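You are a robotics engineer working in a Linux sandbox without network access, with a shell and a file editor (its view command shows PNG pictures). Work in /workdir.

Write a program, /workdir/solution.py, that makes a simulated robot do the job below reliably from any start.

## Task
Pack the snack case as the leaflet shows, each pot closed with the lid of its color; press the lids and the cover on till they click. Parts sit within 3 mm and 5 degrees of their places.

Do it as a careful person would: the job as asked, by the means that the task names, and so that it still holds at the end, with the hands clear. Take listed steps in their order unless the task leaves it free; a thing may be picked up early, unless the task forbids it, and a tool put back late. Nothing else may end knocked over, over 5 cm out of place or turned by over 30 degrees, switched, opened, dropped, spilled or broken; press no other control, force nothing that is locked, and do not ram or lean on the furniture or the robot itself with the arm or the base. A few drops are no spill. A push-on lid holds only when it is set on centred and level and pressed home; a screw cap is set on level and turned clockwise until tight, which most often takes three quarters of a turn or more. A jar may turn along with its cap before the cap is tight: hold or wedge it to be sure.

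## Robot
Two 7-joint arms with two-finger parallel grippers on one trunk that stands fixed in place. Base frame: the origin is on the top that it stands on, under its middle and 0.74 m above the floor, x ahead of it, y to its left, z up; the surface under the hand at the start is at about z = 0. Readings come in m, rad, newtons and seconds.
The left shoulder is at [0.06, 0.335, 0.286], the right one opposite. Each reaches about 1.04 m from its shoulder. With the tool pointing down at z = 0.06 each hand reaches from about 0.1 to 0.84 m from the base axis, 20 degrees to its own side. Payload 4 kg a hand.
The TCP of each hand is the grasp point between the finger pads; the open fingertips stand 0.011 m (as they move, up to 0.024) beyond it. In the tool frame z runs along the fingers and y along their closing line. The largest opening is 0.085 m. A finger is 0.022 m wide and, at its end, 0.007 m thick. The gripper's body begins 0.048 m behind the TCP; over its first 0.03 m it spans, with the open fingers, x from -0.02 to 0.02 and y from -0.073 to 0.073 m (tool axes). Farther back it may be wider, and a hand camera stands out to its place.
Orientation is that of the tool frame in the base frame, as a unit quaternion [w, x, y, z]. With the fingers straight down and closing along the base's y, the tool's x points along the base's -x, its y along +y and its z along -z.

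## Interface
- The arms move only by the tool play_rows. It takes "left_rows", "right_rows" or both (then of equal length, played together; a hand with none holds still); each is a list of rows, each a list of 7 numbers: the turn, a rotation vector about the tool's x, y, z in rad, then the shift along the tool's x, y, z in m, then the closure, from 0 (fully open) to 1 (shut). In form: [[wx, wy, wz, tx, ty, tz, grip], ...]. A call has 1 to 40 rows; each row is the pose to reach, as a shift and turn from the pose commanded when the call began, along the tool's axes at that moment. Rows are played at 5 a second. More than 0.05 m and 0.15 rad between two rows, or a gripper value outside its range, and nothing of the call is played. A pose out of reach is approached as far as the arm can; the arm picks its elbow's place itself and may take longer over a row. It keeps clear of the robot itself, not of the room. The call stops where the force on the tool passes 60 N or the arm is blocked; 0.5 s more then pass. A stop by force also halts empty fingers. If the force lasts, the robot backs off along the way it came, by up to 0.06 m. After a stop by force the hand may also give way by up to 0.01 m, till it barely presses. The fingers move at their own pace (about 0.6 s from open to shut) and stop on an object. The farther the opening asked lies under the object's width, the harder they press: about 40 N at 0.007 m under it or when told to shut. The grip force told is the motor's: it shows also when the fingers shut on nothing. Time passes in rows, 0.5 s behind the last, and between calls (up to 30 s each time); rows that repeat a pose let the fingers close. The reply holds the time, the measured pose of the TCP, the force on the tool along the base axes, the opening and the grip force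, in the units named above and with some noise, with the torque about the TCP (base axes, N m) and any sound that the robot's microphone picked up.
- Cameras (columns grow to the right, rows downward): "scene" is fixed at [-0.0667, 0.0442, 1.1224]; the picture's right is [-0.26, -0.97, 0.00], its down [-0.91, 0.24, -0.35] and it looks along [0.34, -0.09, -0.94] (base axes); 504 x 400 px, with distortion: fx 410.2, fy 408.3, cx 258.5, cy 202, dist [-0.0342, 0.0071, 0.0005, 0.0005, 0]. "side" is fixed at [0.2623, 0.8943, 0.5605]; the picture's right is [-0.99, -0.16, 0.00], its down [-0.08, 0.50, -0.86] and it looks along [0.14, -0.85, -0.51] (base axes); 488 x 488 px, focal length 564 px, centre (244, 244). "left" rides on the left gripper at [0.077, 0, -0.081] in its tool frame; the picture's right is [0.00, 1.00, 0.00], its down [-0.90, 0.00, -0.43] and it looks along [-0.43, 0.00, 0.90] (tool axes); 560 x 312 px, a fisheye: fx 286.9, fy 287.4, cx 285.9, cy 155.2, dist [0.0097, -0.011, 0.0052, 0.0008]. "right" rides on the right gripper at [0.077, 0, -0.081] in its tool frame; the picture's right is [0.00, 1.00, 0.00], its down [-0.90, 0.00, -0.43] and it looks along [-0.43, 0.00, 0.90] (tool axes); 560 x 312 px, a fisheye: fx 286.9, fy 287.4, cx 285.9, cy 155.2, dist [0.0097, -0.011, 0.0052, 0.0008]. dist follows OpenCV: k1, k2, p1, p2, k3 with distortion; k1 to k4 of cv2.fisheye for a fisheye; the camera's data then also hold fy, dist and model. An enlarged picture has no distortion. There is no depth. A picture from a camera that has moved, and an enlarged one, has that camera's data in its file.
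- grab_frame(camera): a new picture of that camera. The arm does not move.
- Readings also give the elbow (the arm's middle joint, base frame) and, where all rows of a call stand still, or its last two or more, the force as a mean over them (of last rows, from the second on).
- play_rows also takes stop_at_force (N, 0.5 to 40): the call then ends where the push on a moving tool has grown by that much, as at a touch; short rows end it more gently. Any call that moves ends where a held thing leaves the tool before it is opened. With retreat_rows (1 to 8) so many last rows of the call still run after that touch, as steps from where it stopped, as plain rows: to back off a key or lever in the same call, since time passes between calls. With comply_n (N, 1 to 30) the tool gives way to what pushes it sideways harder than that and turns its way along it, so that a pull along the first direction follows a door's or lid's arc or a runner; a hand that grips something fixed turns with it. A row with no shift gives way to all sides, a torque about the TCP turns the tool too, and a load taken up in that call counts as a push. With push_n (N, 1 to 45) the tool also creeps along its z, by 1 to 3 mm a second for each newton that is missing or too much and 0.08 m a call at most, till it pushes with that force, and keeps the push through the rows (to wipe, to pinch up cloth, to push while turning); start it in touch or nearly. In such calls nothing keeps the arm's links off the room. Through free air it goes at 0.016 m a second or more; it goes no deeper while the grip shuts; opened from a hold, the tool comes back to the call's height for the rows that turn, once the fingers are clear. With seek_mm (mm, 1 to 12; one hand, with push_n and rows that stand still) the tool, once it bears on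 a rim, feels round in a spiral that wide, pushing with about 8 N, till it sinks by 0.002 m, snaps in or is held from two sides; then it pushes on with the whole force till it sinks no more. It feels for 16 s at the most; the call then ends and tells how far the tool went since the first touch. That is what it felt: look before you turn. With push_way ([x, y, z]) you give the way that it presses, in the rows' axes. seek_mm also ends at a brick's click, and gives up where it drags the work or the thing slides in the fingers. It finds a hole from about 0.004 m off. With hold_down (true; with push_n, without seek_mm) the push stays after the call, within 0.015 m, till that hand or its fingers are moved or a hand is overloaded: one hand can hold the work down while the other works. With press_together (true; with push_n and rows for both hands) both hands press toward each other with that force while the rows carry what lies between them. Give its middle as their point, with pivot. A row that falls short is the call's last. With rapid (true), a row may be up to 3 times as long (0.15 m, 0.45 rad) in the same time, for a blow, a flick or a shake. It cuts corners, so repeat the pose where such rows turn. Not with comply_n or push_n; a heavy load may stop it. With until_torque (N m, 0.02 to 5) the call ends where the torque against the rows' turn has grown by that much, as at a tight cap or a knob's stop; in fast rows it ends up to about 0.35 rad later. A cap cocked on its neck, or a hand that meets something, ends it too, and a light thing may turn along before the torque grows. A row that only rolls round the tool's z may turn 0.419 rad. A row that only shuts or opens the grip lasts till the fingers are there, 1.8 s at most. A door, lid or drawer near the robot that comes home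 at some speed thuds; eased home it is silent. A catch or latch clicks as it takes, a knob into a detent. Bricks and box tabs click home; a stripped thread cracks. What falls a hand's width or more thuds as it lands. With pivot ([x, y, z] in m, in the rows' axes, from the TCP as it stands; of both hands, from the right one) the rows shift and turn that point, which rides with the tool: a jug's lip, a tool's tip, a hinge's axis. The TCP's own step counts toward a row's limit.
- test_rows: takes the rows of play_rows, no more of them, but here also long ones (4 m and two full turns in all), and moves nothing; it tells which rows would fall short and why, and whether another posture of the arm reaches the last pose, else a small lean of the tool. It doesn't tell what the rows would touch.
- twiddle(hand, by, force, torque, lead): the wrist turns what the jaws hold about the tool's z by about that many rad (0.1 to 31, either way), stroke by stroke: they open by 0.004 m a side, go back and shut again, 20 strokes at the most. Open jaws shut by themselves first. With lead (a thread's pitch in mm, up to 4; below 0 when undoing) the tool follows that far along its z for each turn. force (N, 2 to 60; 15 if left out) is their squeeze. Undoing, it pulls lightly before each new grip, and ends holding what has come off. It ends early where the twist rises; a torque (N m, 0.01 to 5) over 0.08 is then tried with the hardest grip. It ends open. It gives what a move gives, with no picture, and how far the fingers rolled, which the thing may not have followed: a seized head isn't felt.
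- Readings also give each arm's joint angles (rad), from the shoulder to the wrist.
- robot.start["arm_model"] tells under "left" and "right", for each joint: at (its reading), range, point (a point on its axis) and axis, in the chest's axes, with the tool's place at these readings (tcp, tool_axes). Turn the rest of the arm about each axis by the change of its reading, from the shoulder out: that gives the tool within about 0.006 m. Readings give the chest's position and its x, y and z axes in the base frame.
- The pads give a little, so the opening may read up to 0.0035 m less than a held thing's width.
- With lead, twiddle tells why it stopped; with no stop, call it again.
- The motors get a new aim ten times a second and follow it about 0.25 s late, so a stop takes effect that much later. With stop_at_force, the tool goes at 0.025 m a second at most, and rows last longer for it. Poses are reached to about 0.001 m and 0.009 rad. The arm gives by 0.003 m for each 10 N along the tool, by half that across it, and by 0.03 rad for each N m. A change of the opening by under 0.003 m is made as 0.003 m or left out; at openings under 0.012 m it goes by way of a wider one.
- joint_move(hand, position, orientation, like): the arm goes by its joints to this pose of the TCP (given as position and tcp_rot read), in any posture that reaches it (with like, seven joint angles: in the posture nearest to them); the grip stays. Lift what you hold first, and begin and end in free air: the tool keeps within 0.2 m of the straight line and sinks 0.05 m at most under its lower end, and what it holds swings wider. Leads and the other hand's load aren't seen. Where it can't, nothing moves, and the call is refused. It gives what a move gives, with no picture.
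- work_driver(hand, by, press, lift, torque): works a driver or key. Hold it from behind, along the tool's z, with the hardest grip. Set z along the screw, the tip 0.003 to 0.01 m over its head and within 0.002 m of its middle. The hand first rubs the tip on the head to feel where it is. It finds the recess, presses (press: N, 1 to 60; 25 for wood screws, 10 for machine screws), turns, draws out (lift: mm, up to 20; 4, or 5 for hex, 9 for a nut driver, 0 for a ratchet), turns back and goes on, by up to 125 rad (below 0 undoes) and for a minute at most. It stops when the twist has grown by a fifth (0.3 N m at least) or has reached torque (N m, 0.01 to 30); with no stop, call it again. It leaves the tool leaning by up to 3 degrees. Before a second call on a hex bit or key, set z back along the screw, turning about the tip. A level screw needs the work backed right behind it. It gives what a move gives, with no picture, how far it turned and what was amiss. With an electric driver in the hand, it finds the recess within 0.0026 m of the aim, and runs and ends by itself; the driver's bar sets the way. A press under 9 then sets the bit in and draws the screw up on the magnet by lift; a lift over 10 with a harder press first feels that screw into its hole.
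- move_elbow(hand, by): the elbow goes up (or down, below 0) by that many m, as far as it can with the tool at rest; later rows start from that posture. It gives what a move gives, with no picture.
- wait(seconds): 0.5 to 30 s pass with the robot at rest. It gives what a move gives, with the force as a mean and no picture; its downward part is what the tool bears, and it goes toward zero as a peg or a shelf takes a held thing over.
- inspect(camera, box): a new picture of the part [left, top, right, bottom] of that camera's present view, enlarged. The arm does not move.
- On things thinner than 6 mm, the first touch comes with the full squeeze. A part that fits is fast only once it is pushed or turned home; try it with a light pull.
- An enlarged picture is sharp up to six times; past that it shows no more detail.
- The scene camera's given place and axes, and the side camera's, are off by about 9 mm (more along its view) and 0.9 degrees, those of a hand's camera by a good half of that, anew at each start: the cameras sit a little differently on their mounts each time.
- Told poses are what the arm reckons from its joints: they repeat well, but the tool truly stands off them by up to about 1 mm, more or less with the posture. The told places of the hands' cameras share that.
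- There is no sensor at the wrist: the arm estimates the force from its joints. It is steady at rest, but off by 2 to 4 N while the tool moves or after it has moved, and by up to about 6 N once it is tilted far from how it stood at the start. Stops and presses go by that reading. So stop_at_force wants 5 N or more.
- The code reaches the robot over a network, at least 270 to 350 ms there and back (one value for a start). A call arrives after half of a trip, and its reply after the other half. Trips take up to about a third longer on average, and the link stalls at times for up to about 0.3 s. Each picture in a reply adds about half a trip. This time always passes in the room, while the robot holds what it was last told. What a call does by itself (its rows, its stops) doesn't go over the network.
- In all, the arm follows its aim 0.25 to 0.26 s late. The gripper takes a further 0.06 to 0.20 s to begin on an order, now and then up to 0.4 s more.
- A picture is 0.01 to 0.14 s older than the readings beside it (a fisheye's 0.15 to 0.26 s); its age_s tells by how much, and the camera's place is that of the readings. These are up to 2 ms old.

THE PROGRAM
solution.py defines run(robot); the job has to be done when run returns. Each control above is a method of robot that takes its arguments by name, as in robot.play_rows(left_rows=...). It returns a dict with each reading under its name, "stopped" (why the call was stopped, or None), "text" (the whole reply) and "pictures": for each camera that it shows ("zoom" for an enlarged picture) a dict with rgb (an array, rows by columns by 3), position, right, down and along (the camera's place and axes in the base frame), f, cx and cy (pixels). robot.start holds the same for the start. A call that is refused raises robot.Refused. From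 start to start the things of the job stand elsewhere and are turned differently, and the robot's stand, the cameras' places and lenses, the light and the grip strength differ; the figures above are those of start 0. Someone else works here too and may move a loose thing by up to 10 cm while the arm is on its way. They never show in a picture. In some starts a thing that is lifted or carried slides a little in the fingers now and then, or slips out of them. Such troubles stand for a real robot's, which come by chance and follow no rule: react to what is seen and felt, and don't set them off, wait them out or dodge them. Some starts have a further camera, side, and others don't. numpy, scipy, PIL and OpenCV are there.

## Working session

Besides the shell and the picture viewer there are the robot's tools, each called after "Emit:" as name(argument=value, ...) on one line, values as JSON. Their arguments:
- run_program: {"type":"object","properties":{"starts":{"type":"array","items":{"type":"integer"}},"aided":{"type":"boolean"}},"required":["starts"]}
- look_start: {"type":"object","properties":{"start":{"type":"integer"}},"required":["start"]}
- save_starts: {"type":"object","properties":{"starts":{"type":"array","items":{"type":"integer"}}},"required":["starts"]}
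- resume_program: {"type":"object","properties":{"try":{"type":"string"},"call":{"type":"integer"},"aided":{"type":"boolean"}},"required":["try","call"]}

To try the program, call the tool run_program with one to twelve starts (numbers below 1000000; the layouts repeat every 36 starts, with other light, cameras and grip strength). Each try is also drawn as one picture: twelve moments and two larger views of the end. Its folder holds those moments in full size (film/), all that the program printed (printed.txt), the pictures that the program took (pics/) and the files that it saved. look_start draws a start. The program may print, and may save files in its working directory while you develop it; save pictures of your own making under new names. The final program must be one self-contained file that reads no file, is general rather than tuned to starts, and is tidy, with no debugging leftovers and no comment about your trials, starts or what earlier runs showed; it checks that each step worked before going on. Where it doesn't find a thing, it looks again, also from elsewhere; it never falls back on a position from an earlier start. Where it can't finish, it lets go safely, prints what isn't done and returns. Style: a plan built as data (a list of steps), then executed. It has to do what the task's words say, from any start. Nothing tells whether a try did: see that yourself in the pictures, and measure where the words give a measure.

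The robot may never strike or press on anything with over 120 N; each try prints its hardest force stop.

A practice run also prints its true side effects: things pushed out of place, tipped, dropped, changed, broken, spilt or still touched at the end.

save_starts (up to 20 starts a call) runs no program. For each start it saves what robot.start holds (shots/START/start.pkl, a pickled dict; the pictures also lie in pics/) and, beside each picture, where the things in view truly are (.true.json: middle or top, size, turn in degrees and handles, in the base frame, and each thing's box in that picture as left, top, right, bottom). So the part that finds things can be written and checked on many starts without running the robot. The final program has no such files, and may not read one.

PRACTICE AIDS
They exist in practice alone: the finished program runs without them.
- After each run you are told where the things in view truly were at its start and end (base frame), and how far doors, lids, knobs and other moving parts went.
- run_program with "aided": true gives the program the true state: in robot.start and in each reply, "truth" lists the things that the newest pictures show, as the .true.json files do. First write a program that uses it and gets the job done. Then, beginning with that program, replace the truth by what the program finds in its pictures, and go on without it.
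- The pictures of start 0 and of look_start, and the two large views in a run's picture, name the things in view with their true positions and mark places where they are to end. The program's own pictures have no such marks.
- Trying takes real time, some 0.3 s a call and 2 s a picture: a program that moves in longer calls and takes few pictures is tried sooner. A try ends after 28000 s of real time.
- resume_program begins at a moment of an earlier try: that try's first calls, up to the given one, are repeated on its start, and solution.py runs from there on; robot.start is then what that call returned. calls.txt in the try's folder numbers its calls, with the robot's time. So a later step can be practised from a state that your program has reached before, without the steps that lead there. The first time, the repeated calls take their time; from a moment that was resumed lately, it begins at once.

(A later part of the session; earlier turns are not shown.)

```bash
cd /workdir && wc -l src/*.py dev/*.py dev/*.sh && cat src/a_base.py src/b_vision.py
```

```text
   164 src/a_base.py
   415 src/b_vision.py
   315 src/c_arm.py
   104 src/d_grasp.py
   187 src/e_scene.py
   317 src/f_job.py
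    78 dev/aid1.py
   128 dev/aid2.py
    29 dev/col.py
    11 dev/data.py
     8 dev/dump.py
    16 dev/e1.py
    24 dev/e2.py
    27 dev/e3.py
    31 dev/e4.py
    27 dev/e5.py
     6 dev/ed.py
    14 dev/grip.py
    65 dev/hook.py
    21 dev/k1.py
    26 dev/l1.py
    30 dev/lay.py
    20 dev/leaf.py
    31 dev/m2.py
    87 dev/mlib.py
    16 dev/mont.py
    13 dev/q1.py
    13 dev/q2.py
     7 dev/r1.py
    15 dev/r2.py
    22 dev/r3.py
    62 dev/rp.py
    17 dev/sq.py
    15 dev/t_plan.py
    17 dev/truth.py
    14 dev/tw.py
    26 dev/v2.py
    21 dev/v3.py
    15 dev/v4.py
    18 dev/v5.py
    17 dev/v6.py
    36 dev/v7.py
    14 dev/v8.py
    25 dev/v9.py
    32 dev/vt.py
     5 dev/build.sh
     2 dev/mk.sh
     2 dev/mk2.sh
     3 dev/show.sh
  2608 total
"""Pack the snack case as its leaflet shows.

The plan is a list of steps.  For each step a part is found by its colours, measured
by fitting its outline in the hand cameras, gripped, measured again in the fingers,
set into its seat by feel, and checked in a last picture.

Poses are 4 x 4 matrices in the base frame.  A thing's origin is the middle of its
underside, with x along its long side.  Lengths are in metres, angles in radians.
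"""
import contextlib
import functools
import itertools
import math
from dataclasses import dataclass

import cv2
import numpy as np
from scipy import ndimage
from scipy.spatial.transform import Rotation

# ---------------------------------------------------------------------------------
# The things and the plan
# ---------------------------------------------------------------------------------


@dataclass(frozen=True)
class Thing:
    name: str
    kind: str
    size: tuple
    colour: str
    rounding: float = 0.0   # of its edges


CASE = Thing("snack case", "case", (0.246, 0.166, 0.056), "teal", 0.001)
TRAYS = [Thing("snack tray", "tray", (0.28, 0.28, 0.012), "white", 0.002),
         Thing("divider tray", "tray", (0.28, 0.32, 0.012), "white", 0.002)]
LEAFLET = Thing("leaflet", "leaflet", (0.42, 0.193, 0.265), "white")
COVER = Thing("cover", "cover", (0.253, 0.173, 0.030), "teal", 0.003)
LONG_DIVIDER = Thing("long divider", "divider", (0.238, 0.003, 0.042), "orange")
SHORT_DIVIDERS = [Thing(f"{order} short divider", "divider", (0.158, 0.003, 0.042), "orange")
                  for order in ("first", "second")]
POTS = {colour: Thing(f"{colour} pot", "pot", (0.042, 0.042, 0.036), colour)
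        for colour in ("blue", "yellow", "red")}
LIDS = {colour: Thing(f"{colour} lid", "lid", (0.049, 0.049, 0.011), colour) for colour in POTS}
OAT_BITE = Thing("oat bite pack", "pack", (0.054, 0.030, 0.020), "brown", 0.0025)
CRACKERS = Thing("cracker pack", "pack", (0.046, 0.042, 0.030), "green", 0.0025)
RAISINS = Thing("raisin box", "pack", (0.050, 0.036, 0.022), "purple", 0.0006)
DIVIDERS = [LONG_DIVIDER, *SHORT_DIVIDERS]
SMALL_THINGS = [*POTS.values(), *LIDS.values(), OAT_BITE, CRACKERS, RAISINS]

WALL = 0.003
FLOOR = 0.006        # inside of the case
TRAY_FLOOR = 0.005
RACK_FLOOR = 0.009
CELL = 0.08
LID_SEAT = 0.029     # underside of a closed lid over the underside of its pot
COVER_SEAT = 0.048   # underside of the closed cover over the underside of the case
HANDLE = (0.060, 0.016, 0.018)


@dataclass(frozen=True)
class Step:
    """Put a thing on its support: x runs to the robot's right, y away from the label."""
    thing: Thing
    support: Thing
    seat: tuple
    turn: float = 0.0
    clicks: bool = False


PLAN = [
    Step(LONG_DIVIDER, CASE, (0, 0, FLOOR)),
    Step(SHORT_DIVIDERS[0], CASE, (-CELL / 2, 0, FLOOR), math.pi / 2),
    Step(SHORT_DIVIDERS[1], CASE, (CELL / 2, 0, FLOOR), math.pi / 2),
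    Step(POTS["blue"], CASE, (CELL, CELL / 2, FLOOR)),
    Step(POTS["yellow"], CASE, (0, -CELL / 2, FLOOR)),
    Step(POTS["red"], CASE, (-CELL, CELL / 2, FLOOR)),
    Step(LIDS["blue"], POTS["blue"], (0, 0, LID_SEAT), clicks=True),
    Step(LIDS["yellow"], POTS["yellow"], (0, 0, LID_SEAT), clicks=True),
    Step(LIDS["red"], POTS["red"], (0, 0, LID_SEAT), clicks=True),
    Step(OAT_BITE, CASE, (CELL, -CELL / 2, FLOOR)),
    Step(CRACKERS, CASE, (0, CELL / 2, FLOOR)),
    Step(RAISINS, CASE, (-CELL, -CELL / 2, FLOOR)),
    Step(COVER, CASE, (0, 0, COVER_SEAT), clicks=True),
]


class Setback(Exception):
    """A move or a check went wrong; the step may be tried again."""


# ---------------------------------------------------------------------------------
# Poses
# ---------------------------------------------------------------------------------

UP = np.array([0.0, 0.0, 1.0])


def pose(position=(0, 0, 0), turn=(0, 0, 0)):
    """A pose from a position and a rotation vector."""
    matrix = np.eye(4)
    matrix[:3, :3] = cv2.Rodrigues(np.asarray(turn, float))[0]
    matrix[:3, 3] = position
    return matrix


def upright(position, yaw=0.0):
    return pose(position, (0, 0, yaw))


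def tool_pose(position, yaw=0.0, lean=0.0):
    """Fingers down, the camera trailing the heading `yaw`; a lean over 0 raises the camera."""
    return upright(position, yaw) @ pose(turn=(0, math.pi + lean, 0))


def tool_angles(tool):
    """The yaw and lean of a tool pose."""
    return math.atan2(-tool[0, 1], tool[1, 1]), math.atan2(tool[2, 0], -tool[2, 2])


def shifted(matrix, shift):
    return pose(shift) @ matrix


def inverse(matrix):
    return np.linalg.inv(matrix)


def apply(matrix, points):
    """Points moved by a pose, or by each of a stack of poses."""
    return np.asarray(points) @ np.swapaxes(matrix[..., :3, :3], -1, -2) + matrix[..., None, :3, 3]


def yaw_of(matrix):
    return math.atan2(matrix[1, 0], matrix[0, 0])


def tilt_of(matrix):
    return math.acos(np.clip(matrix[2, 2], -1, 1))


def turn_of(matrix):
    return Rotation.from_matrix(matrix[:3, :3]).as_rotvec()


def wrap(angle, period=2 * math.pi):
    return (angle + period / 2) % period - period / 2


def distance(one, other):
    """The level distance between two poses."""
    return float(np.linalg.norm(one[:2, 3] - other[:2, 3]))


def same_pose(one, other, shift, turn):
    between = inverse(one) @ other
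    return np.linalg.norm(between[:3, 3]) < shift and np.linalg.norm(turn_of(between)) < turn


def unit(vectors):
    return vectors / np.maximum(np.linalg.norm(vectors, axis=-1, keepdims=True), 1e-12)


# ---------------------------------------------------------------------------------
# Pictures
# ---------------------------------------------------------------------------------

# hue and its half range in degrees, least saturation
COLOURS = {"teal": (176, 20, 0.20), "orange": (27, 12, 0.50), "red": (0, 14, 0.30),
           "yellow": (51, 11, 0.36), "blue": (215, 17, 0.20), "purple": (285, 30, 0.18),
           "brown": (23, 9, 0.42), "green": (100, 36, 0.12)}
WHITE_LEVEL = 0.72


def ramp(values, edge, width):
    """Rises from 0 to 1 around an edge."""
    return np.clip((values - edge) / width + 0.5, 0, 1)


def likeness(rgb, colour):
    """How much each pixel of a white-balanced picture is of a colour, from 0 to 1."""
    hue, saturation, value = np.moveaxis(cv2.cvtColor(rgb, cv2.COLOR_RGB2HSV), -1, 0)
    if colour == "white":
        return ramp(-saturation, -0.13, 0.06) * ramp(value, 0.42, 0.15)
    middle, half_range, least = COLOURS[colour]
    return (ramp(-np.abs(wrap(hue - middle, 360)), -half_range, half_range / 2)
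            * ramp(saturation, least, 0.12) * ramp(value, 0.11, 0.06))


def white_balance(pictures):
    """The gains that make the pale, bright things in a camera's pictures white."""
    pixels = np.vstack([picture["rgb"][::3, ::3].reshape(-1, 3) for picture in pictures]) / 255
    paleness = pixels.min(1) / np.maximum(pixels.max(1), 1e-3)
    bright = pixels.min(1) > np.quantile(pixels.min(1), 0.8)
    return WHITE_LEVEL / np.median(pixels[bright & (paleness >= np.median(paleness[bright]))], axis=0)


def camera_pose(picture):
    axes = np.transpose([picture[key] for key in ("right", "down", "along", "position")])
    return np.vstack([axes, [0, 0, 0, 1]])


class View:
    """A hand camera's picture, with the blocks (pose, half sizes) that stood in its sight."""

    def __init__(self, picture, mount, gains, blocks):
        self.camera = camera_pose(picture) @ mount
        self.focal = np.array([picture["f"], picture.get("fy", picture["f"])])
        self.centre = np.array([picture["cx"], picture["cy"]]) - 0.5
        self.fisheye = picture["dist"] if picture.get("model") == "fisheye" else None
        self.rgb = np.float32(np.minimum(picture["rgb"] * gains / 255, 1))
        self.blocks = blocks

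    @property
    def eye(self):
        return self.camera[:3, 3]

    def project(self, points):
        rays = (points - self.eye) @ self.camera[:3, :3]
        if self.fisheye is None:
            return rays[..., :2] / np.maximum(rays[..., 2:], 1e-6) * self.focal + self.centre
        angle = np.minimum(np.arctan2(np.linalg.norm(rays[..., :2], axis=-1), rays[..., 2]), 1.4)
        radius = angle * np.polyval([*self.fisheye[::-1], 1], angle ** 2)
        return unit(rays[..., :2]) * radius[..., None] * self.focal + self.centre

    def colours(self, points):
        """The colours at which a grid of points is seen."""
        return cv2.remap(self.rgb, np.float32(self.project(points)), None, cv2.INTER_LINEAR,
                         borderMode=cv2.BORDER_REPLICATE)

    def sees(self, points, blocks=()):
        """Which points lie in the picture with no block before them."""
        pixels = self.project(points)
        seen = np.all((pixels > 4) & (pixels < np.array(self.rgb.shape[1::-1]) - 5), axis=-1)
        for where, half in [*self.blocks, *blocks]:
            eye = (self.eye - where[:3, 3]) @ where[:3, :3]
            rays = (points[seen] - self.eye) @ where[:3, :3] + 1e-12
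            sides = np.array([(-half - eye) / rays, (half - eye) / rays])
            enter, leave = sides.min(0).max(-1), sides.max(0).min(-1)
            seen[seen] = (enter > leave) | (leave < 0) | (enter > 0.985)
        return seen


def finger_blocks(tool, opening):
    """The fingers and their links."""
    inner, tip = opening / 2, tip_reach(opening)
    links = [((inner + 0.007, tip), (inner + 0.007, tip - 0.04), 0.012, 0.0075),
             ((inner + 0.006, tip - 0.038), (0.075, -0.076), 0.013, 0.009),
             ((inner + 0.007, tip - 0.04), (0.014, -0.08), 0.019, 0.007)]
    blocks = []
    for (start, end, half_x, half_y), side in itertools.product(links, (-1, 1)):
        start, end = (np.array([0, side * y, z]) for y, z in (start, end))
        where = pose((start + end) / 2, (-math.atan2(*(end - start)[1:]), 0, 0))
        blocks.append((tool @ where, np.array([half_x, half_y, np.linalg.norm(end - start) / 2])))
    return blocks


def body_blocks(tool):
    """A hand's body and its camera."""
    return [(tool @ pose((0, 0, -0.19)), np.array([0.045, 0.045, 0.14])),
            (tool @ pose((0.07, 0, -0.12)), np.array([0.035, 0.05, 0.05]))]


def parts_of(thing):
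    """The boxes that a thing is made of: the middle and the half sizes of each."""
    half_x, half_y, half_z = np.array(thing.size) / 2
    if thing.kind in ("case", "tray"):
        wall = WALL / 2 if thing.kind == "case" else WALL
        return [part for side in (-1, 1) for part in (
            ((0, side * (half_y - wall), half_z), (half_x, wall, half_z)),
            ((side * (half_x - wall), 0, half_z), (wall, half_y, half_z)))]
    if thing.kind == "cover":
        return [((0, 0, 2 * half_z - HANDLE[2] / 2), np.array(HANDLE) / 2)]
    return [((0, 0, half_z), (half_x, half_y, half_z))]


def blocks_of(thing, where):
    """What hides other things; the cover is clear but for its handle."""
    if thing.kind == "leaflet":
        return [(where @ pose((0, 0, thing.size[2] / 2), (math.atan2(*thing.size[:0:-1]), 0, 0)),
                 np.array([thing.size[0], math.hypot(*thing.size[1:]), 0.004]) / 2)]
    if thing.kind in ("pot", "lid"):
        half = np.array(thing.size) / 2 * (0.93, 0.4, 1)
        return [(where @ upright((0, 0, half[2]), turn), half) for turn in np.arange(4) * math.pi / 4]
    return [(where @ pose(middle), np.array(half)) for middle, half in parts_of(thing)]


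# ---------------------------------------------------------------------------------
# Outlines
# ---------------------------------------------------------------------------------

# Round things by their sections (radius, height), and the inner edges of their rims.
SECTIONS = {"pot": [(0, 0), (0.0195, 0), (0.021, 0.036), (0, 0.036)],
            "lid": [(0, 0), (0.0245, 0), (0.0245, 0.0098), (0.0231, 0.011), (0, 0.011)]}
INNER_RIMS = {"pot": (0.0194, 0.036, 1), "lid": (0.0215, 0, -1)}
CASE_CORNER = 0.008
GRAZING = 0.3   # glossy faces seen at a flatter angle mirror what lies behind them


def box_edges(where, half, rounding, margin=0.0):
    """Points along a box's edges, each with its tangent and the normals of its two faces."""
    for axis, *signs in itertools.product(range(3), (-1, 1), (-1, 1)):
        tangent, *normals = np.roll(np.eye(3), -axis, axis=0) * np.array([1, *signs])[:, None]
        span = half[axis] - 2 * rounding - margin
        count = int(np.clip(span / 0.001, 1, 30 + 60 * span))
        for share in (2 * np.arange(count) + 1) / count - 1:
            point = sum(normals) * (half - rounding) + share * span * tangent
            yield [apply(where, [point])[0], *(np.array([tangent, *normals]) @ where[:3, :3].T)]


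@functools.lru_cache(maxsize=None)
def edges_of(thing):
    """Points on a thing's edges, their tangents, and the normals of the faces that meet there."""
    half = np.array(thing.size) / 2
    edges = []
    if thing.kind in SECTIONS:
        section = np.array([(radius, 0, height) for radius, height in SECTIONS[thing.kind]])
        normals = unit(np.cross((0, 1, 0), np.diff(section, axis=0)))
        radius, height, facing = INNER_RIMS[thing.kind]
        corners = [*zip(section[1:-1], normals[:-1], normals[1:]), ((radius, 0, height), facing * UP, facing * UP)]
        for (point, one, other), turn in itertools.product(corners, np.arange(48) * math.pi / 24):
            edges.append(apply(upright((0, 0, 0), turn), [point, (0, 1, 0), one, other]))
    elif thing.kind == "case":
        rim = [(point, tangent, one + other - UP) for point, tangent, one, other
               in box_edges(pose(UP * half[2]), half, thing.rounding, CASE_CORNER) if (one + other)[2] > 0]
        edges = [[point, tangent, UP, out] for point, tangent, out in rim]
        edges += [[point - out * (WALL - 2 * thing.rounding), tangent, UP, -out] for point, tangent, out in rim]
    elif thing.kind == "tray":
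        edges = list(box_edges(pose(UP * half[2]), half, thing.rounding))
    else:
        edges = list(box_edges(*blocks_of(thing, np.eye(4))[0], thing.rounding))
    return np.swapaxes(edges, 0, 1)


def outline(thing, where, eye):
    """The edge points that face the eye, their tangents and outward ways, and which are on the contour."""
    points, *ways = edges_of(thing)
    points = apply(where, points)
    tangents, one, other = np.array(ways) @ where[:3, :3].T
    rays = unit(points - eye)
    facing = np.array([-np.sum(normals * rays, axis=1) for normals in (one, other)])
    contour = facing.min(0) < 0
    outward = unit(np.cross(tangents, rays))
    outward *= np.where(np.sum(outward * (one + other), axis=1) < 0, -1, 1)[:, None]
    points = points + thing.rounding * np.where(contour[:, None], outward, unit(one + other))
    shown = (facing.max(0) > GRAZING) & (np.abs(np.sum(tangents * rays, axis=1)) < 0.95)
    if thing is CASE:   # its rim is a smooth bead without creases
        shown &= contour
    return points[shown], tangents[shown], outward[shown], contour[shown]


@dataclass
class Trace:
    """The edges that pictures show across the points of an outline."""
    points: np.ndarray
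    outward: np.ndarray
    pixel: np.ndarray       # the size of a pixel at each point
    offsets: np.ndarray     # of the likeliest edges, for each point
    weights: np.ndarray

    def slopes(self, pivot):
        """How far each point moves outward for a shift and a turn about the pivot."""
        return np.c_[self.outward, np.cross(self.points - pivot, self.outward)]

    def match(self, moves, width):
        """The offset of the edge that suits each point once it has moved, and how well."""
        widths = np.maximum(width, self.pixel)[:, None]
        suits = self.weights * np.exp(-0.5 * ((self.offsets - moves[:, None]) / widths) ** 2)
        best = suits.argmax(1)[:, None]
        return np.take_along_axis(self.offsets, best, 1)[:, 0], suits.max(1)

    def certainty(self, suits, width):
        """The weights of matches; neighbours share their errors, so each counts for little."""
        return 0.2 * suits / (0.0002 ** 2 + (self.pixel / 2) ** 2 + (width / 4) ** 2)


def trace(view, thing, where, reach, blocks=()):
    """Look for edges within `reach` of a thing's outline."""
    points, tangents, outward, contour = outline(thing, where, view.eye)
    seen = view.sees(points, blocks)
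    if seen.sum() < 6:
        return None
    points, tangents, outward, contour = points[seen], tangents[seen], outward[seen], contour[seen]
    pixel = np.linalg.norm(points - view.eye, axis=1) / view.focal[0]
    step = np.maximum(pixel, reach / 30)
    count = math.ceil(reach / np.median(step)) + 5
    offsets = step[:, None] * np.arange(-count, count + 1)
    lines = points[:, None] + offsets[..., None] * outward[:, None]
    rgb = sum(view.colours(lines + (tap * pixel[:, None] * tangents)[:, None]) for tap in (-1.5, 0, 1.5)) / 3
    lab = cv2.cvtColor(rgb, cv2.COLOR_RGB2Lab)
    contrast = np.linalg.norm(lab[:, 2:] - lab[:, :-2], axis=-1)
    before, middle, after = contrast[:, 1:-3], contrast[:, 2:-2], contrast[:, 3:-1]
    peak = (middle > before) & (middle >= after)
    offsets = offsets[:, 3:-3] + step[:, None] * (after - before) / np.maximum(2 * (2 * middle - before - after), 1e-6)
    own = likeness(rgb, thing.colour)
    inside, outside = np.maximum(own[:, :-6], own[:, 1:-5]), np.minimum(own[:, 5:-1], own[:, 6:])
    if thing.kind == "pack":
        kinship = np.where(contour[:, None], 0.7 - 0.5 * outside, 0.4)
    else:
        kinship = 0.35 + contour[:, None] * (0.65 * inside * (1 - outside) - 0.25 * outside * (1 - inside))
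    weights = peak * kinship * middle ** 2 / (middle ** 2 + 5.0 ** 2)
    best = np.argsort(-weights, axis=1)[:, :6]
    return Trace(points, outward, pixel, *(np.take_along_axis(table, best, 1) for table in (offsets, weights)))


def joined(traces):
    traces = [vars(one).values() for one in traces if one is not None]
    return Trace(*map(np.concatenate, zip(*traces))) if traces else None


# ---------------------------------------------------------------------------------
# Fitting
# ---------------------------------------------------------------------------------


@dataclass
class Sighting:
    where: np.ndarray
    score: float    # the share of the outline that the pictures bear out
    points: int     # of the outline that were in sight


def middle_of(thing, where):
    return apply(where, [UP * thing.size[2] / 2])[0]


def best_on_grid(edges, slopes, reach):
    """The amounts (-1 to 1) of the free motions that bring most points onto an edge."""
    step = max(reach / 9, 0.0008)
    counts = np.minimum(np.abs(slopes).max(0) / step, 9).round().astype(int)
    grid = np.array(list(itertools.product(*[np.arange(-count, count + 1) / max(count, 1) for count in counts])))
    moves = np.arange(-40, 41) * step / 2
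    table = np.array([edges.match(np.full(len(slopes), move), step * 0.8)[1] for move in moves])
    places = np.clip(np.rint(grid @ slopes.T / step * 2).astype(int) + 40, 0, 80)
    scores = table[places, np.arange(len(slopes))].mean(1)
    return grid[np.argmax(scores - 0.005 * np.sum(grid ** 2, axis=1))]


def fit(thing, views, guess, spread, blocks=(), axes=np.eye(3), riders=()):
    """Fit a thing's outline to views, shifting and turning it about `axes` by about `spread` at most."""
    spread = np.array(spread, float)
    motions = (np.kron(np.eye(2), axes) * spread)[:, spread > 0]
    pivot = middle_of(thing, guess)
    widest = spread[:3].max() + spread[3:].max() * max(thing.size) / 2
    amounts, where = np.zeros(motions.shape[1]), guess
    for stage, reach in enumerate((widest + 0.002, 0.002 + widest / 5, 0.002)):
        edges = joined(trace(view, part, where @ place, reach, blocks)
                       for view in views for part, place in [(thing, np.eye(4)), *riders])
        if edges is None:
            return Sighting(guess, 0.0, 0)
        slopes = edges.slopes(middle_of(thing, where)) @ motions
        change = best_on_grid(edges, slopes, reach) if stage == 0 else np.zeros_like(amounts)
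        for width in np.array([1.0, 0.8, 0.6, 0.5]) * max(reach / 6, 0.0008):
            offsets, suits = edges.match(slopes @ change, width)
            weighted = slopes.T * edges.certainty(suits, width)
            change = np.linalg.solve(weighted @ slopes + np.eye(len(change)), weighted @ offsets - amounts)
        amounts = amounts + change
        motion = motions @ amounts
        where = pose(pivot + motion[:3], motion[3:]) @ shifted(guess, -pivot)
    suits = edges.match(slopes @ change, 0.0006)[1]
    thirds = np.digitize(apply(inverse(where), edges.points)[:, 0] / thing.size[0], (-1 / 6, 1 / 6))
    weakest = min([suits[thirds == third].mean() for third in range(3) if np.sum(thirds == third) > 12] + [1])
    return Sighting(where, (suits.mean() + min(weakest, suits.mean())) / 2, len(suits))


def calibrate(views, case):
    """How a camera really sits on its hand, from its views of the case; the views are put right."""
    told = [view.camera for view in views]
    spread = np.array([0.02, 0.02, 0.1] + [0.005] * 3 + [0.01] * 3)
    amounts, where = np.zeros(9), case
    for width in (0.008, 0.006, 0.004, 0.003, 0.002, 0.0015, 0.001, 0.0007, 0.0007):
        normal, side = np.diag(spread ** -2.0), -amounts / spread ** 2
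        for view in views:
            edges = trace(view, CASE, where, 3 * width)
            if edges is not None:
                offsets, suits = edges.match(np.zeros(len(edges.points)), width)
                slopes = np.c_[edges.slopes(where[:3, 3])[:, [0, 1, 5]],
                               -edges.slopes(view.eye) @ np.kron(np.eye(2), view.camera[:3, :3])]
                weighted = slopes.T * edges.certainty(suits ** 2, width)
                normal, side = normal + weighted @ slopes, side + weighted @ offsets
        amounts = amounts + np.linalg.solve(normal, side)
        where = shifted(case @ upright((0, 0, 0), amounts[2]), (*amounts[:2], 0))
        mount = pose(amounts[3:6], amounts[6:])
        for view, camera in zip(views, told):
            view.camera = camera @ mount
    return mount, where


# ---------------------------------------------------------------------------------
# Finding
# ---------------------------------------------------------------------------------

MAP_STEP = 0.005
MAP = np.stack(np.meshgrid(np.arange(-0.2, 0.75, MAP_STEP), np.arange(-0.8, 0.8, MAP_STEP), [0.0]), -1)[:, :, 0]


def outside(thing, where, points):
    """How far points lie outside a thing's footprint; below 0 within it."""
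    level = upright(where[:3, 3], yaw_of(where))
    return (np.abs(apply(inverse(level), points)[..., :2]) - np.array(thing.size[:2]) / 2).max(-1)


def ground(world, point):
    """The height of the tray or table under a point."""
    on_tray = any(outside(tray, world[tray], [point])[0] < 0 for tray in TRAYS if tray in world)
    return TRAY_FLOOR if on_tray else 0.0


def blocks_in(world, *but):
    return [block for thing, where in world.items() if thing not in but and thing.kind != "tray"
            for block in blocks_of(thing, where)]


def colour_map(thing, views, world):
    """For each place on the table, how well the views agree that it has a thing's colour."""
    points = MAP + UP * {"cover": 0.028, "tray": 0.008}.get(thing.kind, 0.7 * thing.size[2] + 0.003)
    blocks = blocks_in(world, thing)
    votes, sight = np.zeros(MAP.shape[:2]), np.full(MAP.shape[:2], 1e-6)
    for view in views:
        weight = view.sees(points, blocks) / np.sum((points - view.eye) ** 2, axis=-1)
        votes += weight * likeness(view.colours(points), thing.colour)
        sight += weight
    for other, where in world.items():
        if other is not thing and other.kind != "cover" and (other.kind == "tray") == (thing.kind == "tray"):
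            margin = 0.025 if other.kind == "divider" and thing.kind != "divider" else 0.008
            votes[outside(other, where, MAP) < (0.06 if thing is COVER else margin)] = 0
    return votes / sight


def colour_spots(thing, views, world, area):
    """The poses within an area of the map where a patch of colour has the thing's shape, the best first."""
    share = colour_map(thing, views, world)
    half = np.maximum(HANDLE[:2] if thing.kind == "cover" else thing.size[:2], 0.012) / 2
    span = math.ceil((np.linalg.norm(half) + 0.015) / MAP_STEP)
    cells = np.stack(np.meshgrid(*[np.arange(-span, span + 1) * MAP_STEP] * 2, [0.0]), -1)[:, :, 0]
    count = 1 if thing.kind in (*SECTIONS, "pack") else round(half[0] / 0.002)
    yaws = np.arange(count) * math.pi / count - math.pi
    matches = []
    for yaw in yaws:
        beyond = (np.abs(apply(upright((0, 0, 0), -yaw), cells)[..., :2]) - half).max(-1)
        within = ramp(-beyond, 0, MAP_STEP)
        around = (beyond > MAP_STEP) & (beyond < 3 * MAP_STEP)
        matches.append(cv2.filter2D(share, -1, within / within.sum() - 0.5 * around / around.sum(),
                                    borderType=cv2.BORDER_CONSTANT))
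    best, turned = np.max(matches, axis=0) * area, yaws[np.argmax(matches, axis=0)]
    peaks = (best == ndimage.maximum_filter(best, 7)) & (best > 0.02)
    order = np.argsort(-best[peaks])[:6 if thing.kind == "pack" else 3]
    return [upright(spot, yaw) for spot, yaw in zip(MAP[peaks][order], turned[peaks][order])]


def read_print(pack, views, sighting):
    """Turn a pack's pose so that its band lies along -y; without its colour it scores nothing."""
    strips = np.stack(np.meshgrid(np.linspace(-0.4, 0.4, 9), (-0.42, -0.33, 0.33, 0.42), [1.0]), -1)[:, :, 0]
    points = apply(sighting.where, strips * pack.size)
    shares = [likeness(view.colours(points), pack.colour).reshape(2, -1).mean(1)
              for view in views if view.sees(points).mean() > 0.7]
    band, head = np.mean(shares or [(0, 0)], axis=0)
    turned = (band > head) != (pack is CRACKERS)
    return Sighting(sighting.where @ upright((0, 0, 0), math.pi * turned),
                    sighting.score * ramp(abs(band - head), 0.1, 0.2), sighting.points)


def candidates(thing, views, world, area=True):
    """Upright poses in which the views might show a thing, the best first."""
    blocks = blocks_in(world, thing)
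    turns = np.arange(6) * math.pi / 6 if thing.kind == "pack" else [0.0]
    turn_spread = 0 if thing.kind in SECTIONS else 0.3 if thing.kind in ("pack", "cover") else 0.06
    found = []
    for spot, turn in itertools.product(colour_spots(thing, views, world, area), turns):
        place = spot[:3, 3]
        height = RACK_FLOOR if thing.kind == "divider" else 0 if thing.kind == "tray" else ground(world, place)
        near = sorted((view for view in views if view.sees(place[None] + UP * 0.03, blocks)[0]),
                      key=lambda view: np.linalg.norm(view.eye - place))[:4]
        guess = spot @ upright(UP * height, turn)
        sighting = fit(thing, near, guess, (0.02, 0.02, 0, 0, 0, turn_spread), blocks)
        found.append(read_print(thing, near, sighting) if thing.kind == "pack" else sighting)
    return sorted(found, key=lambda sighting: -sighting.score)
```

```bash
cd /workdir && cat src/c_arm.py src/d_grasp.py
```

```text
# ---------------------------------------------------------------------------------
# Clearance and reach
# ---------------------------------------------------------------------------------

FULL_OPENING = 0.085
PAD_HALF_WIDTH = 0.011
UPPER_ARM, FOREARM, WRIST_TO_TCP = 0.4208, 0.3143, 0.3095
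SHOULDERS = {"left": np.array([0.06, 0.335, 0.286]), "right": np.array([0.06, -0.335, 0.286])}


def prism(x=0.0, y=0.0, half=(0.0, 0.0), radius=0.0, top=0.0, slope=0.0):
    """An upright solid with rounded corners; its top may rise along its y."""
    return [x, y, 0.0, *half, radius, top, slope]


ROBOT_SOLIDS = [
    prism(radius=0.045, top=0.05),
    prism(-0.008, 0, (0.082, 0.020), 0.004, 0.106),
    prism(-0.06, 0, (0.06, 0.0), 0.018, 0.33, 0.0),
    prism(0.06, 0.335, radius=0.048, top=0.35),
    prism(0.06, -0.335, radius=0.048, top=0.35),
]


def solids_of(thing, where):
    """The prisms that a thing fills, in the base frame."""
    half_x, half_y, height = thing.size[0] / 2, thing.size[1] / 2, thing.size[2]
    if thing.kind in ("case", "tray"):
        wall = 0.0015 if thing.kind == "case" else 0.003
        solids = [prism(0, side * (half_y - wall), (half_x, wall), top=height) for side in (-1, 1)]
        solids += [prism(side * (half_x - wall), 0, (wall, half_y), top=height) for side in (-1, 1)]
    elif thing.kind == "leaflet":
        solids = [prism(half=(half_x, half_y), top=height / 2 + 0.004, slope=height / half_y / 2),
                  prism(0, half_y + 0.5, (2.0, 0.5), top=2.0)]
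    elif thing.kind == "cover":
        solids = [prism(half=(half_x, half_y), top=height - HANDLE[2]),
                  prism(half=(HANDLE[0] / 2, HANDLE[1] / 2), top=height)]
    elif thing.kind in ("pot", "lid"):
        solids = [prism(radius=half_x, top=height)]
    else:
        solids = [prism(half=(half_x, half_y), top=height)]
    solids = np.array(solids)
    level = upright(where[:3, 3], yaw_of(where))
    solids[:, :2] = apply(level, solids[:, :3])[:, :2]
    solids[:, 2] = yaw_of(where)
    solids[:, 6] += where[2, 3]
    return solids


def clearance(balls, tools, solids):
    """For each tool pose, the least gap between its balls (x, y, z, radius) and the solids."""
    points = apply(np.asarray(tools), balls[:, :3])
    gaps = np.full(len(points), 1.0)
    low, high = points.min((0, 1)) - 0.08, points.max((0, 1)) + 0.08
    for x, y, yaw, half_x, half_y, radius, top, slope in solids:
        span = math.hypot(half_x, half_y) + radius
        if not (low[0] - span < x < high[0] + span and low[1] - span < y < high[1] + span):
            continue
        dx, dy = points[..., 0] - x, points[..., 1] - y
        along = dx * math.cos(yaw) + dy * math.sin(yaw)
        across = dy * math.cos(yaw) - dx * math.sin(yaw)
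        out_x, out_y = np.abs(along) - half_x, np.abs(across) - half_y
        beside = (np.hypot(np.maximum(out_x, 0), np.maximum(out_y, 0))
                  + np.minimum(np.maximum(out_x, out_y), 0) - radius)
        above = (points[..., 2] - top - slope * across) / math.hypot(1, slope)
        gap = np.maximum(beside, above) if slope else np.where(
            (beside > 0) & (above > 0), np.hypot(beside, above), np.maximum(beside, above))
        gaps = np.minimum(gaps, (gap - balls[:, 3]).min(-1))
    return gaps


def tip_reach(opening):
    """How far the fingertips stand beyond the TCP; they swing on a four-bar linkage."""
    return math.sqrt(0.0575 ** 2 - (0.037 - (FULL_OPENING - opening) / 2) ** 2) - 0.033


def hand_balls(opening):
    """Balls (x, y, z, radius in the tool frame) that trace the outside of a hand."""
    inner, tip = opening / 2, tip_reach(opening)
    finger = [(inner + 0.002, tip - 0.002, 0.009), (inner + 0.005, tip - 0.002, 0.009),
              (inner + 0.005, tip - 0.012, 0.009), (inner + 0.005, tip - 0.024, 0.009),
              (inner + 0.005, tip - 0.035, 0.009), (inner + 0.011, tip - 0.009, 0.005),
              (inner + 0.011, tip - 0.022, 0.005), (inner + 0.011, tip - 0.035, 0.005)]
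    finger += [(inner + out, tip - 0.033 - out / 2, 0.012) for out in np.arange(0.014, 0.03, 0.003)]
    finger += [(y, z, 0.011) for y, z in np.linspace((inner + 0.03, tip - 0.052), (0.066, -0.072), 5)]
    balls = [(along * x, side * y, z, 0.002)
             for y, z, x in finger for side in (-1, 1) for along in (-1, -0.5, 0, 0.5, 1)]
    balls += [(0, side * 0.018, z, 0.022) for side in (-1, 0, 1) for z in (-0.068, -0.085)]
    balls += [(0, 0, -z, 0.044) for z in np.arange(0.125, 0.3, 0.035)] + [(0, 0, -WRIST_TO_TCP, 0.06)]
    balls += [(-0.042, 0, -0.09, 0.022), (-0.042, 0, -0.11, 0.022), (0.078, 0, -0.095, 0.026)]
    balls += [(0.058, y, -0.15, 0.028) for y in (-0.025, 0, 0.025)]
    return np.array(balls)


def load_balls(thing, grip):
    """Balls that trace the underside of a thing held with the pose `grip` in the tool frame."""
    counts = [max(2, round(side / 0.015)) for side in thing.size[:2]]
    grid = itertools.product(*[np.linspace(-side / 2, side / 2, count)
                               for side, count in zip(thing.size, counts)], [0.0])
    points = apply(grip, np.array(list(grid)))
    return np.c_[points, np.full(len(points), 0.002)]


def posture(hand, tools):
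    """The reach to spare, and the twist of the camera from facing the elbow, with the elbow up."""
    tools = np.asarray(tools)
    pointing = tools[:, :3, 2]
    wrist = tools[:, :3, 3] - WRIST_TO_TCP * pointing - SHOULDERS[hand]
    span = np.linalg.norm(wrist, axis=1)
    line = unit(wrist)
    ahead = (UPPER_ARM ** 2 - FOREARM ** 2 + span ** 2) / (2 * span)
    rise = np.sqrt(np.maximum(UPPER_ARM ** 2 - ahead ** 2, 0))
    elbow = ahead[:, None] * line + rise[:, None] * unit(UP - line[:, 2:] * line)
    forearm = unit(wrist - elbow)
    aligned = np.sum(forearm * pointing, axis=1)
    back = unit(aligned[:, None] * pointing - forearm)
    twist = np.arctan2(np.sum(back * tools[:, :3, 1], axis=1), np.sum(back * tools[:, :3, 0], axis=1))
    bend = np.arccos(np.clip(aligned, -1, 1))
    outward = -np.sum(back[:, :2] * unit(wrist[:, :2]), axis=1)
    elbow_out = np.sum(elbow[:, :2] * unit(wrist[:, :2]), axis=1)
    spare = np.min([span - 0.248, 0.728 - span, np.linalg.norm(wrist[:, :2], axis=1) - 0.12,
                    elbow_out - 0.03, (bend - 0.25) / 4, (2.0 - bend) / 4, outward / 4], axis=0)
    return spare, twist % (2 * math.pi)


# ---------------------------------------------------------------------------------
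# Moving the arms
# ---------------------------------------------------------------------------------

DEAD_TWIST = 0.12    # the last joint's ends lie this near to a twist of 0 and of a full turn
TRAVEL_GAP = 0.008


class Arm:
    """One arm: its readings, and checked moves of its tool."""

    def __init__(self, robot, hand):
        self.robot, self.hand = robot, hand
        self.reply = robot.start
        self.aim = self.tool
        self.opening = min(self.width, FULL_OPENING)
        self.load = None
        self.grip = None
        self.clicks = 0
        self.camera = inverse(self.tool) @ camera_pose(robot.start["pictures"][hand])
        self.mount = np.eye(4)      # how far the camera sits off its told place
        self.gains = np.ones(3)
        side = 1 if hand == "left" else -1
        self.rest = tool_pose((0.25, side * 0.68, 0.25), -side * math.pi / 2)

    def read(self, name):
        return self.reply[f"{self.hand}_{name}"]

    @property
    def tool(self):
        w, x, y, z = self.read("tcp_rot")
        return pose(self.read("position"), Rotation.from_quat([x, y, z, w]).as_rotvec())

    @property
    def width(self):
        return self.read("grip_width")

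    @property
    def twist(self):
        """The twist as `posture` has it, on the turn that the last joint is on."""
        joint = self.read("joint angles")[6]
        rough = math.pi - joint if self.hand == "left" else math.pi + joint
        return rough + wrap(posture(self.hand, [self.tool])[1][0] - rough)

    @property
    def held(self):
        """Where the load is."""
        return self.tool @ self.grip

    def holds(self):
        """Whether the load still keeps the fingers apart."""
        return self.opening + 0.0015 < self.width < grip_width(self.load) + 0.003

    def picture(self):
        """A picture from the hand's camera, its place made to agree with the tool's reading."""
        picture = self.robot.grab_frame(camera=self.hand)["pictures"][self.hand]
        told = camera_pose(picture) @ inverse(self.camera)
        return {**picture, "position": picture["position"] + (self.tool - told)[:3, 3]}

    def look(self):
        return View(self.picture(), self.mount, self.gains, finger_blocks(self.tool, self.width))

    def solids(self):
        """The room that the other arm has to leave to this hand, its forearm and its load."""
        tcp, camera, wrist = apply(self.tool, [(0, 0, 0), self.camera[:3, 3], (0, 0, -WRIST_TO_TCP)])
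        spots = [(tcp, 0.085), (camera, 0.055)]
        spots += [(spot, 0.08) for spot in np.linspace(wrist, self.read("elbow"), 4)[:3]]
        solids = [prism(*spot[:2], radius=radius, top=1.0) for spot, radius in spots]
        return solids if self.load is None else np.vstack([solids, solids_of(self.load, self.held)])

    def rows(self, tools):
        """Tool poses as rows, with the turn running on past half a circle."""
        closure = float(np.clip(1 - self.opening / FULL_OPENING, 0, 1))
        rows, last = [], np.zeros(3)
        for relative in inverse(self.aim) @ np.asarray(tools):
            turn = turn_of(relative)
            last = min(turn, turn - 2 * math.pi * unit(turn), key=lambda way: np.linalg.norm(way - last))
            rows.append([*last.tolist(), *relative[:3, 3].tolist(), closure])
        return {f"{self.hand}_rows": rows}

    def play(self, tools, **options):
        """Play tool poses as rows, 40 to a call; tells whether all of them were played."""
        for first in range(0, len(tools), 40):
            part = tools[first:first + 40]
            self.reply = self.robot.play_rows(**self.rows(part), **options)
            self.aim = self.tool
            self.clicks += "snap" in self.reply["text"]
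            if self.reply["stopped"] or "out of reach" in self.reply["text"]:
                return False
            error = inverse(self.tool) @ part[-1]
            if np.linalg.norm(error[:3, 3]) < 0.002 and "push_n" not in options:
                self.aim = self.tool @ pose(error[:3, 3] / 2, turn_of(error) / 2)
        return True

    def can_follow(self, path):
        """Ask the robot whether it could follow a path from where it is."""
        rows = paced([self.tool, *path], 0.06, 0.35)
        picks = np.unique(np.linspace(0, len(rows) - 1, 40).round().astype(int))
        try:
            reply = self.robot.test_rows(**self.rows([rows[index] for index in picks]))
        except self.robot.Refused:
            return False
        return "fall short" not in reply["text"]

    def routes(self, start, twist, goal, solids, balls):
        """Clear paths in reach, the shortest first, each with the twist that it ends on."""
        (yaw, lean), (goal_yaw, goal_lean) = tool_angles(start), tool_angles(goal)
        end_twist = posture(self.hand, [goal])[1][0]
        heading = [math.atan2(*(apply(end, [[0, 0, -WRIST_TO_TCP]])[0] - SHOULDERS[self.hand])[1::-1])
                   for end in (start, goal)]
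        rough = end_twist - twist + heading[1] - heading[0]
        turn = rough + wrap(goal_yaw - yaw - rough)
        chord = goal[:3, 3] - start[:3, 3]
        aside = unit(np.cross(chord, UP)) if distance(start, goal) > 0.01 else np.array([1.0, 0, 0])
        top = max(start[2, 3], goal[2, 3])
        shapes = sorted(itertools.product((0, 0.05, 0.11, 0.18), (0, 0.06, -0.06, 0.13, -0.13, 0.22, -0.22)),
                        key=lambda shape: 2 * shape[0] + abs(shape[1]))
        need = min(TRAVEL_GAP, clearance(balls, [start, goal], solids).min() - 0.001)
        least = min(0.0, posture(self.hand, [start])[0][0] - 0.002)
        for (lift, bulge), level in itertools.product(shapes, (False, True)):
            if lift and not level:
                continue
            ends = [end[:3, 3] + level * UP * (top + lift - end[2, 3]) for end in (start, goal)]
            path = [tool_pose(ends[0] + share * (ends[1] - ends[0]) + aside * bulge * math.sin(math.pi * share),
                              yaw + share * turn, lean + share * (goal_lean - lean))
                    for share in np.linspace(0, 1, 21)] + [goal]
            spare, twists = posture(self.hand, [start, *path])
            twists = np.unwrap(twists)
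            twists += twist - twists[0]
            inside = max(math.pi - DEAD_TWIST, abs(twist - math.pi) + 0.1)
            if (spare.min() >= least and np.abs(twists - math.pi).max() <= inside
                    and clearance(balls, path, solids).min() >= need):
                yield path, twists[-1]

    def balls(self):
        balls = hand_balls(max(self.opening, self.width))
        return balls if self.load is None else np.vstack([balls, load_balls(self.load, self.grip)])

    def route(self, goal, solids, then=()):
        """A path to the goal that the robot confirms, with the poses `then` after it; or None."""
        for path, _ in itertools.islice(self.routes(self.tool, self.twist, goal, solids, self.balls()), 4):
            if self.can_follow([*path, *then]):
                return path
        return None

    def follow(self, path):
        step, turn = (0.045, 0.14) if self.load is None else (0.03, 0.12)
        if not self.play(paced([self.tool, *path], step, turn, eased=True) + [path[-1]]):
            raise Setback(f"the {self.hand} arm was held up on its way")

    def travel(self, goal, solids):
        path = self.route(goal, solids)
        if path is None:
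            raise Setback(f"the {self.hand} arm has no clear way")
        self.follow(path)

    def glide(self, goal, step=0.02, **options):
        """Go straight to the goal; tells whether the tool got there."""
        return self.play(paced([self.tool, goal], step, 0.1), **options)

    def settle(self, goal):
        """Take up what the joints left of the way to the goal."""
        for _ in range(3):
            if same_pose(self.tool, goal, 0.0004, 0.004):
                break
            self.play(paced([self.tool, goal], 0.01, 0.05) + [goal])

    def set_opening(self, opening):
        self.opening = opening
        self.play([self.tool] * 2)


def paced(path, step, turn, eased=False):
    """Rows along a path that lie at most `step` and `turn` apart."""
    path = np.asarray(path)
    turns = Rotation.from_matrix(np.swapaxes(path[:-1, :3, :3], 1, 2) @ path[1:, :3, :3]).as_rotvec()
    shifts = np.diff(path[:, :3, 3], axis=0)
    efforts = np.maximum(np.linalg.norm(shifts, axis=1) / step, np.linalg.norm(turns, axis=1) / turn)
    marks = np.r_[0, np.cumsum(efforts + 1e-9)]
    paces = np.ones(math.ceil(marks[-1]))
    if eased:
        paces = np.r_[0.3, 0.7, paces[1:], 0.7, 0.3]
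    rows = []
    for mark in np.cumsum(paces) / paces.sum() * marks[-1]:
        leg = min(np.searchsorted(marks, mark) - 1, len(shifts) - 1)
        share = (mark - marks[leg]) / (marks[leg + 1] - marks[leg])
        rows.append(shifted(path[leg] @ pose(turn=turns[leg] * share), shifts[leg] * share))
    return rows


# ---------------------------------------------------------------------------------
# Choosing a grip
# ---------------------------------------------------------------------------------

HOVER = 0.075        # a hand looks at a thing from this far over its grip
LEANS = (0.0, 0.17, -0.17, 0.35, -0.35, 0.52, -0.52, 0.65, 0.8)


@dataclass(frozen=True)
class Style:
    """How a kind of thing is handled."""
    depths: tuple       # heights of the fingertips over its underside, the best first
    gaps: tuple         # open on each side of it, to take it and to leave it
    squeeze: float      # opening asked under its width
    lean_cost: float
    carry: float        # height of its underside on the way
    clear: float        # this far over its seat, it touches nothing
    watched: bool = False   # the other hand's camera has to see it in the fingers


STYLES = {
    "divider": Style((0.018, 0.022), (0.008, 0.008), 0.008, 1.0, 0.095, 0.056, watched=True),
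    "pot": Style((0.012, 0.015, 0.018, 0.022), (0.004, 0.002), 0.008, 4.0, 0.074, 0.006),
    "lid": Style((0.0015,), (0.004, 0.002), 0.008, 8.0, 0.095, 0.012),
    "pack": Style((0.004, 0.007, 0.010, 0.013, 0.016), (0.004, 0.002), 0.007, 4.0, 0.074, 0.006),
    "cover": Style((0.014,), (0.008, 0.008), 0.008, 8.0, 0.090, 0.015, watched=True),
}
BRITTLE_SQUEEZE = 0.0055


@dataclass
class Grasp:
    hand: str
    grip: np.ndarray    # the thing's pose in the tool frame
    seat: np.ndarray    # the pose that the thing is to be brought to
    cost: float


def grip_width(thing):
    return HANDLE[1] if thing.kind == "cover" else thing.size[1]


def grip_shapes(thing):
    """The ways to hold a thing: its poses in the tool frame, each with a cost."""
    style, width = STYLES[thing.kind], grip_width(thing)
    yaws = np.arange(24) * math.pi / 12 if thing.kind in ("pot", "lid") else (0, math.pi)
    shifts = {0.0: 0.0}
    if thing.kind == "divider":
        shifts = {shift: 40 * abs(shift) for shift in np.arange(-6, 7) * 0.01}
    for yaw, lean, shift, (rank, depth) in itertools.product(yaws, LEANS, shifts, enumerate(style.depths)):
        overlap = thing.size[2] - depth
        if overlap < 0.007:
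            continue
        low_corner = (math.copysign(PAD_HALF_WIDTH, -lean) if lean else 0, 0, tip_reach(width))
        bite = min(PAD_HALF_WIDTH * math.cos(lean), 0.3 * overlap / max(abs(math.tan(lean)), 1e-9))
        corner_x = math.copysign(bite, lean) if lean else 0
        tool = upright((shift, 0, depth), yaw) @ tool_pose((corner_x, 0, 0), 0, lean) @ pose(-np.array(low_corner))
        yield inverse(tool), style.lean_cost * abs(lean) + 0.5 * (lean < 0) + shifts[shift] + 0.4 * rank


def ease(hand, tools, balls, solids):
    """What it costs a hand to work at these poses; infinite where it cannot."""
    tools = np.asarray(tools)
    spare, twist = posture(hand, tools)
    spare = np.minimum(spare, posture(hand, shifted(tools, UP * HOVER))[0])
    from_end = math.pi - np.abs(twist - math.pi)
    costs = np.full(len(tools), np.inf)
    able = (spare > 0.003) & (from_end > DEAD_TWIST + 0.08)
    if able.any():
        gap = clearance(balls, tools[able], solids)
        body_gap = clearance(balls, tools[able], ROBOT_SOLIDS)
        cost = (400 * np.maximum(0.004 - gap, 0) + 20 * np.maximum(0.02 - gap, 0)
                + 60 * np.maximum(0.025 - body_gap, 0) + 30 * np.maximum(0.025 - spare[able], 0)
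                + np.maximum(0.7 - from_end[able], 0))
        costs[able] = np.where((gap > 0.0005) & (body_gap > 0.003), cost, np.inf)
    return costs


def grasps(thing, where, seats, solids):
    """All ways for either hand to bring a thing to one of the seats, the best first."""
    grips, shape_costs = map(np.array, zip(*grip_shapes(thing)))
    width = grip_width(thing)
    taking, leaving = (hand_balls(width + 2 * gap) for gap in STYLES[thing.kind].gaps)
    found = []
    for hand in SHOULDERS:
        costs = shape_costs + ease(hand, where @ inverse(grips), taking, solids)
        able = np.flatnonzero(np.isfinite(costs))
        if len(able) == 0:
            continue
        setting = np.array([ease(hand, seat @ inverse(grips[able]), leaving, solids) + cost
                            for seat, cost in seats])
        for index, best, cost in zip(able, setting.argmin(0), setting.min(0)):
            if np.isfinite(cost):
                found.append(Grasp(hand, grips[index], seats[best][0], costs[index] + cost))
    return sorted(found, key=lambda grasp: grasp.cost)


def equal_seats(thing, seat):
    """The poses that count as a seat, each with a cost."""
    if thing.kind in ("pot", "lid"):
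        return [(seat @ upright((0, 0, 0), turn), 0.0) for turn in np.arange(24) * math.pi / 12]
    return [(seat, 0.0), (seat @ upright((0, 0, 0), math.pi), 0.3 * (thing.kind == "pack"))]
```

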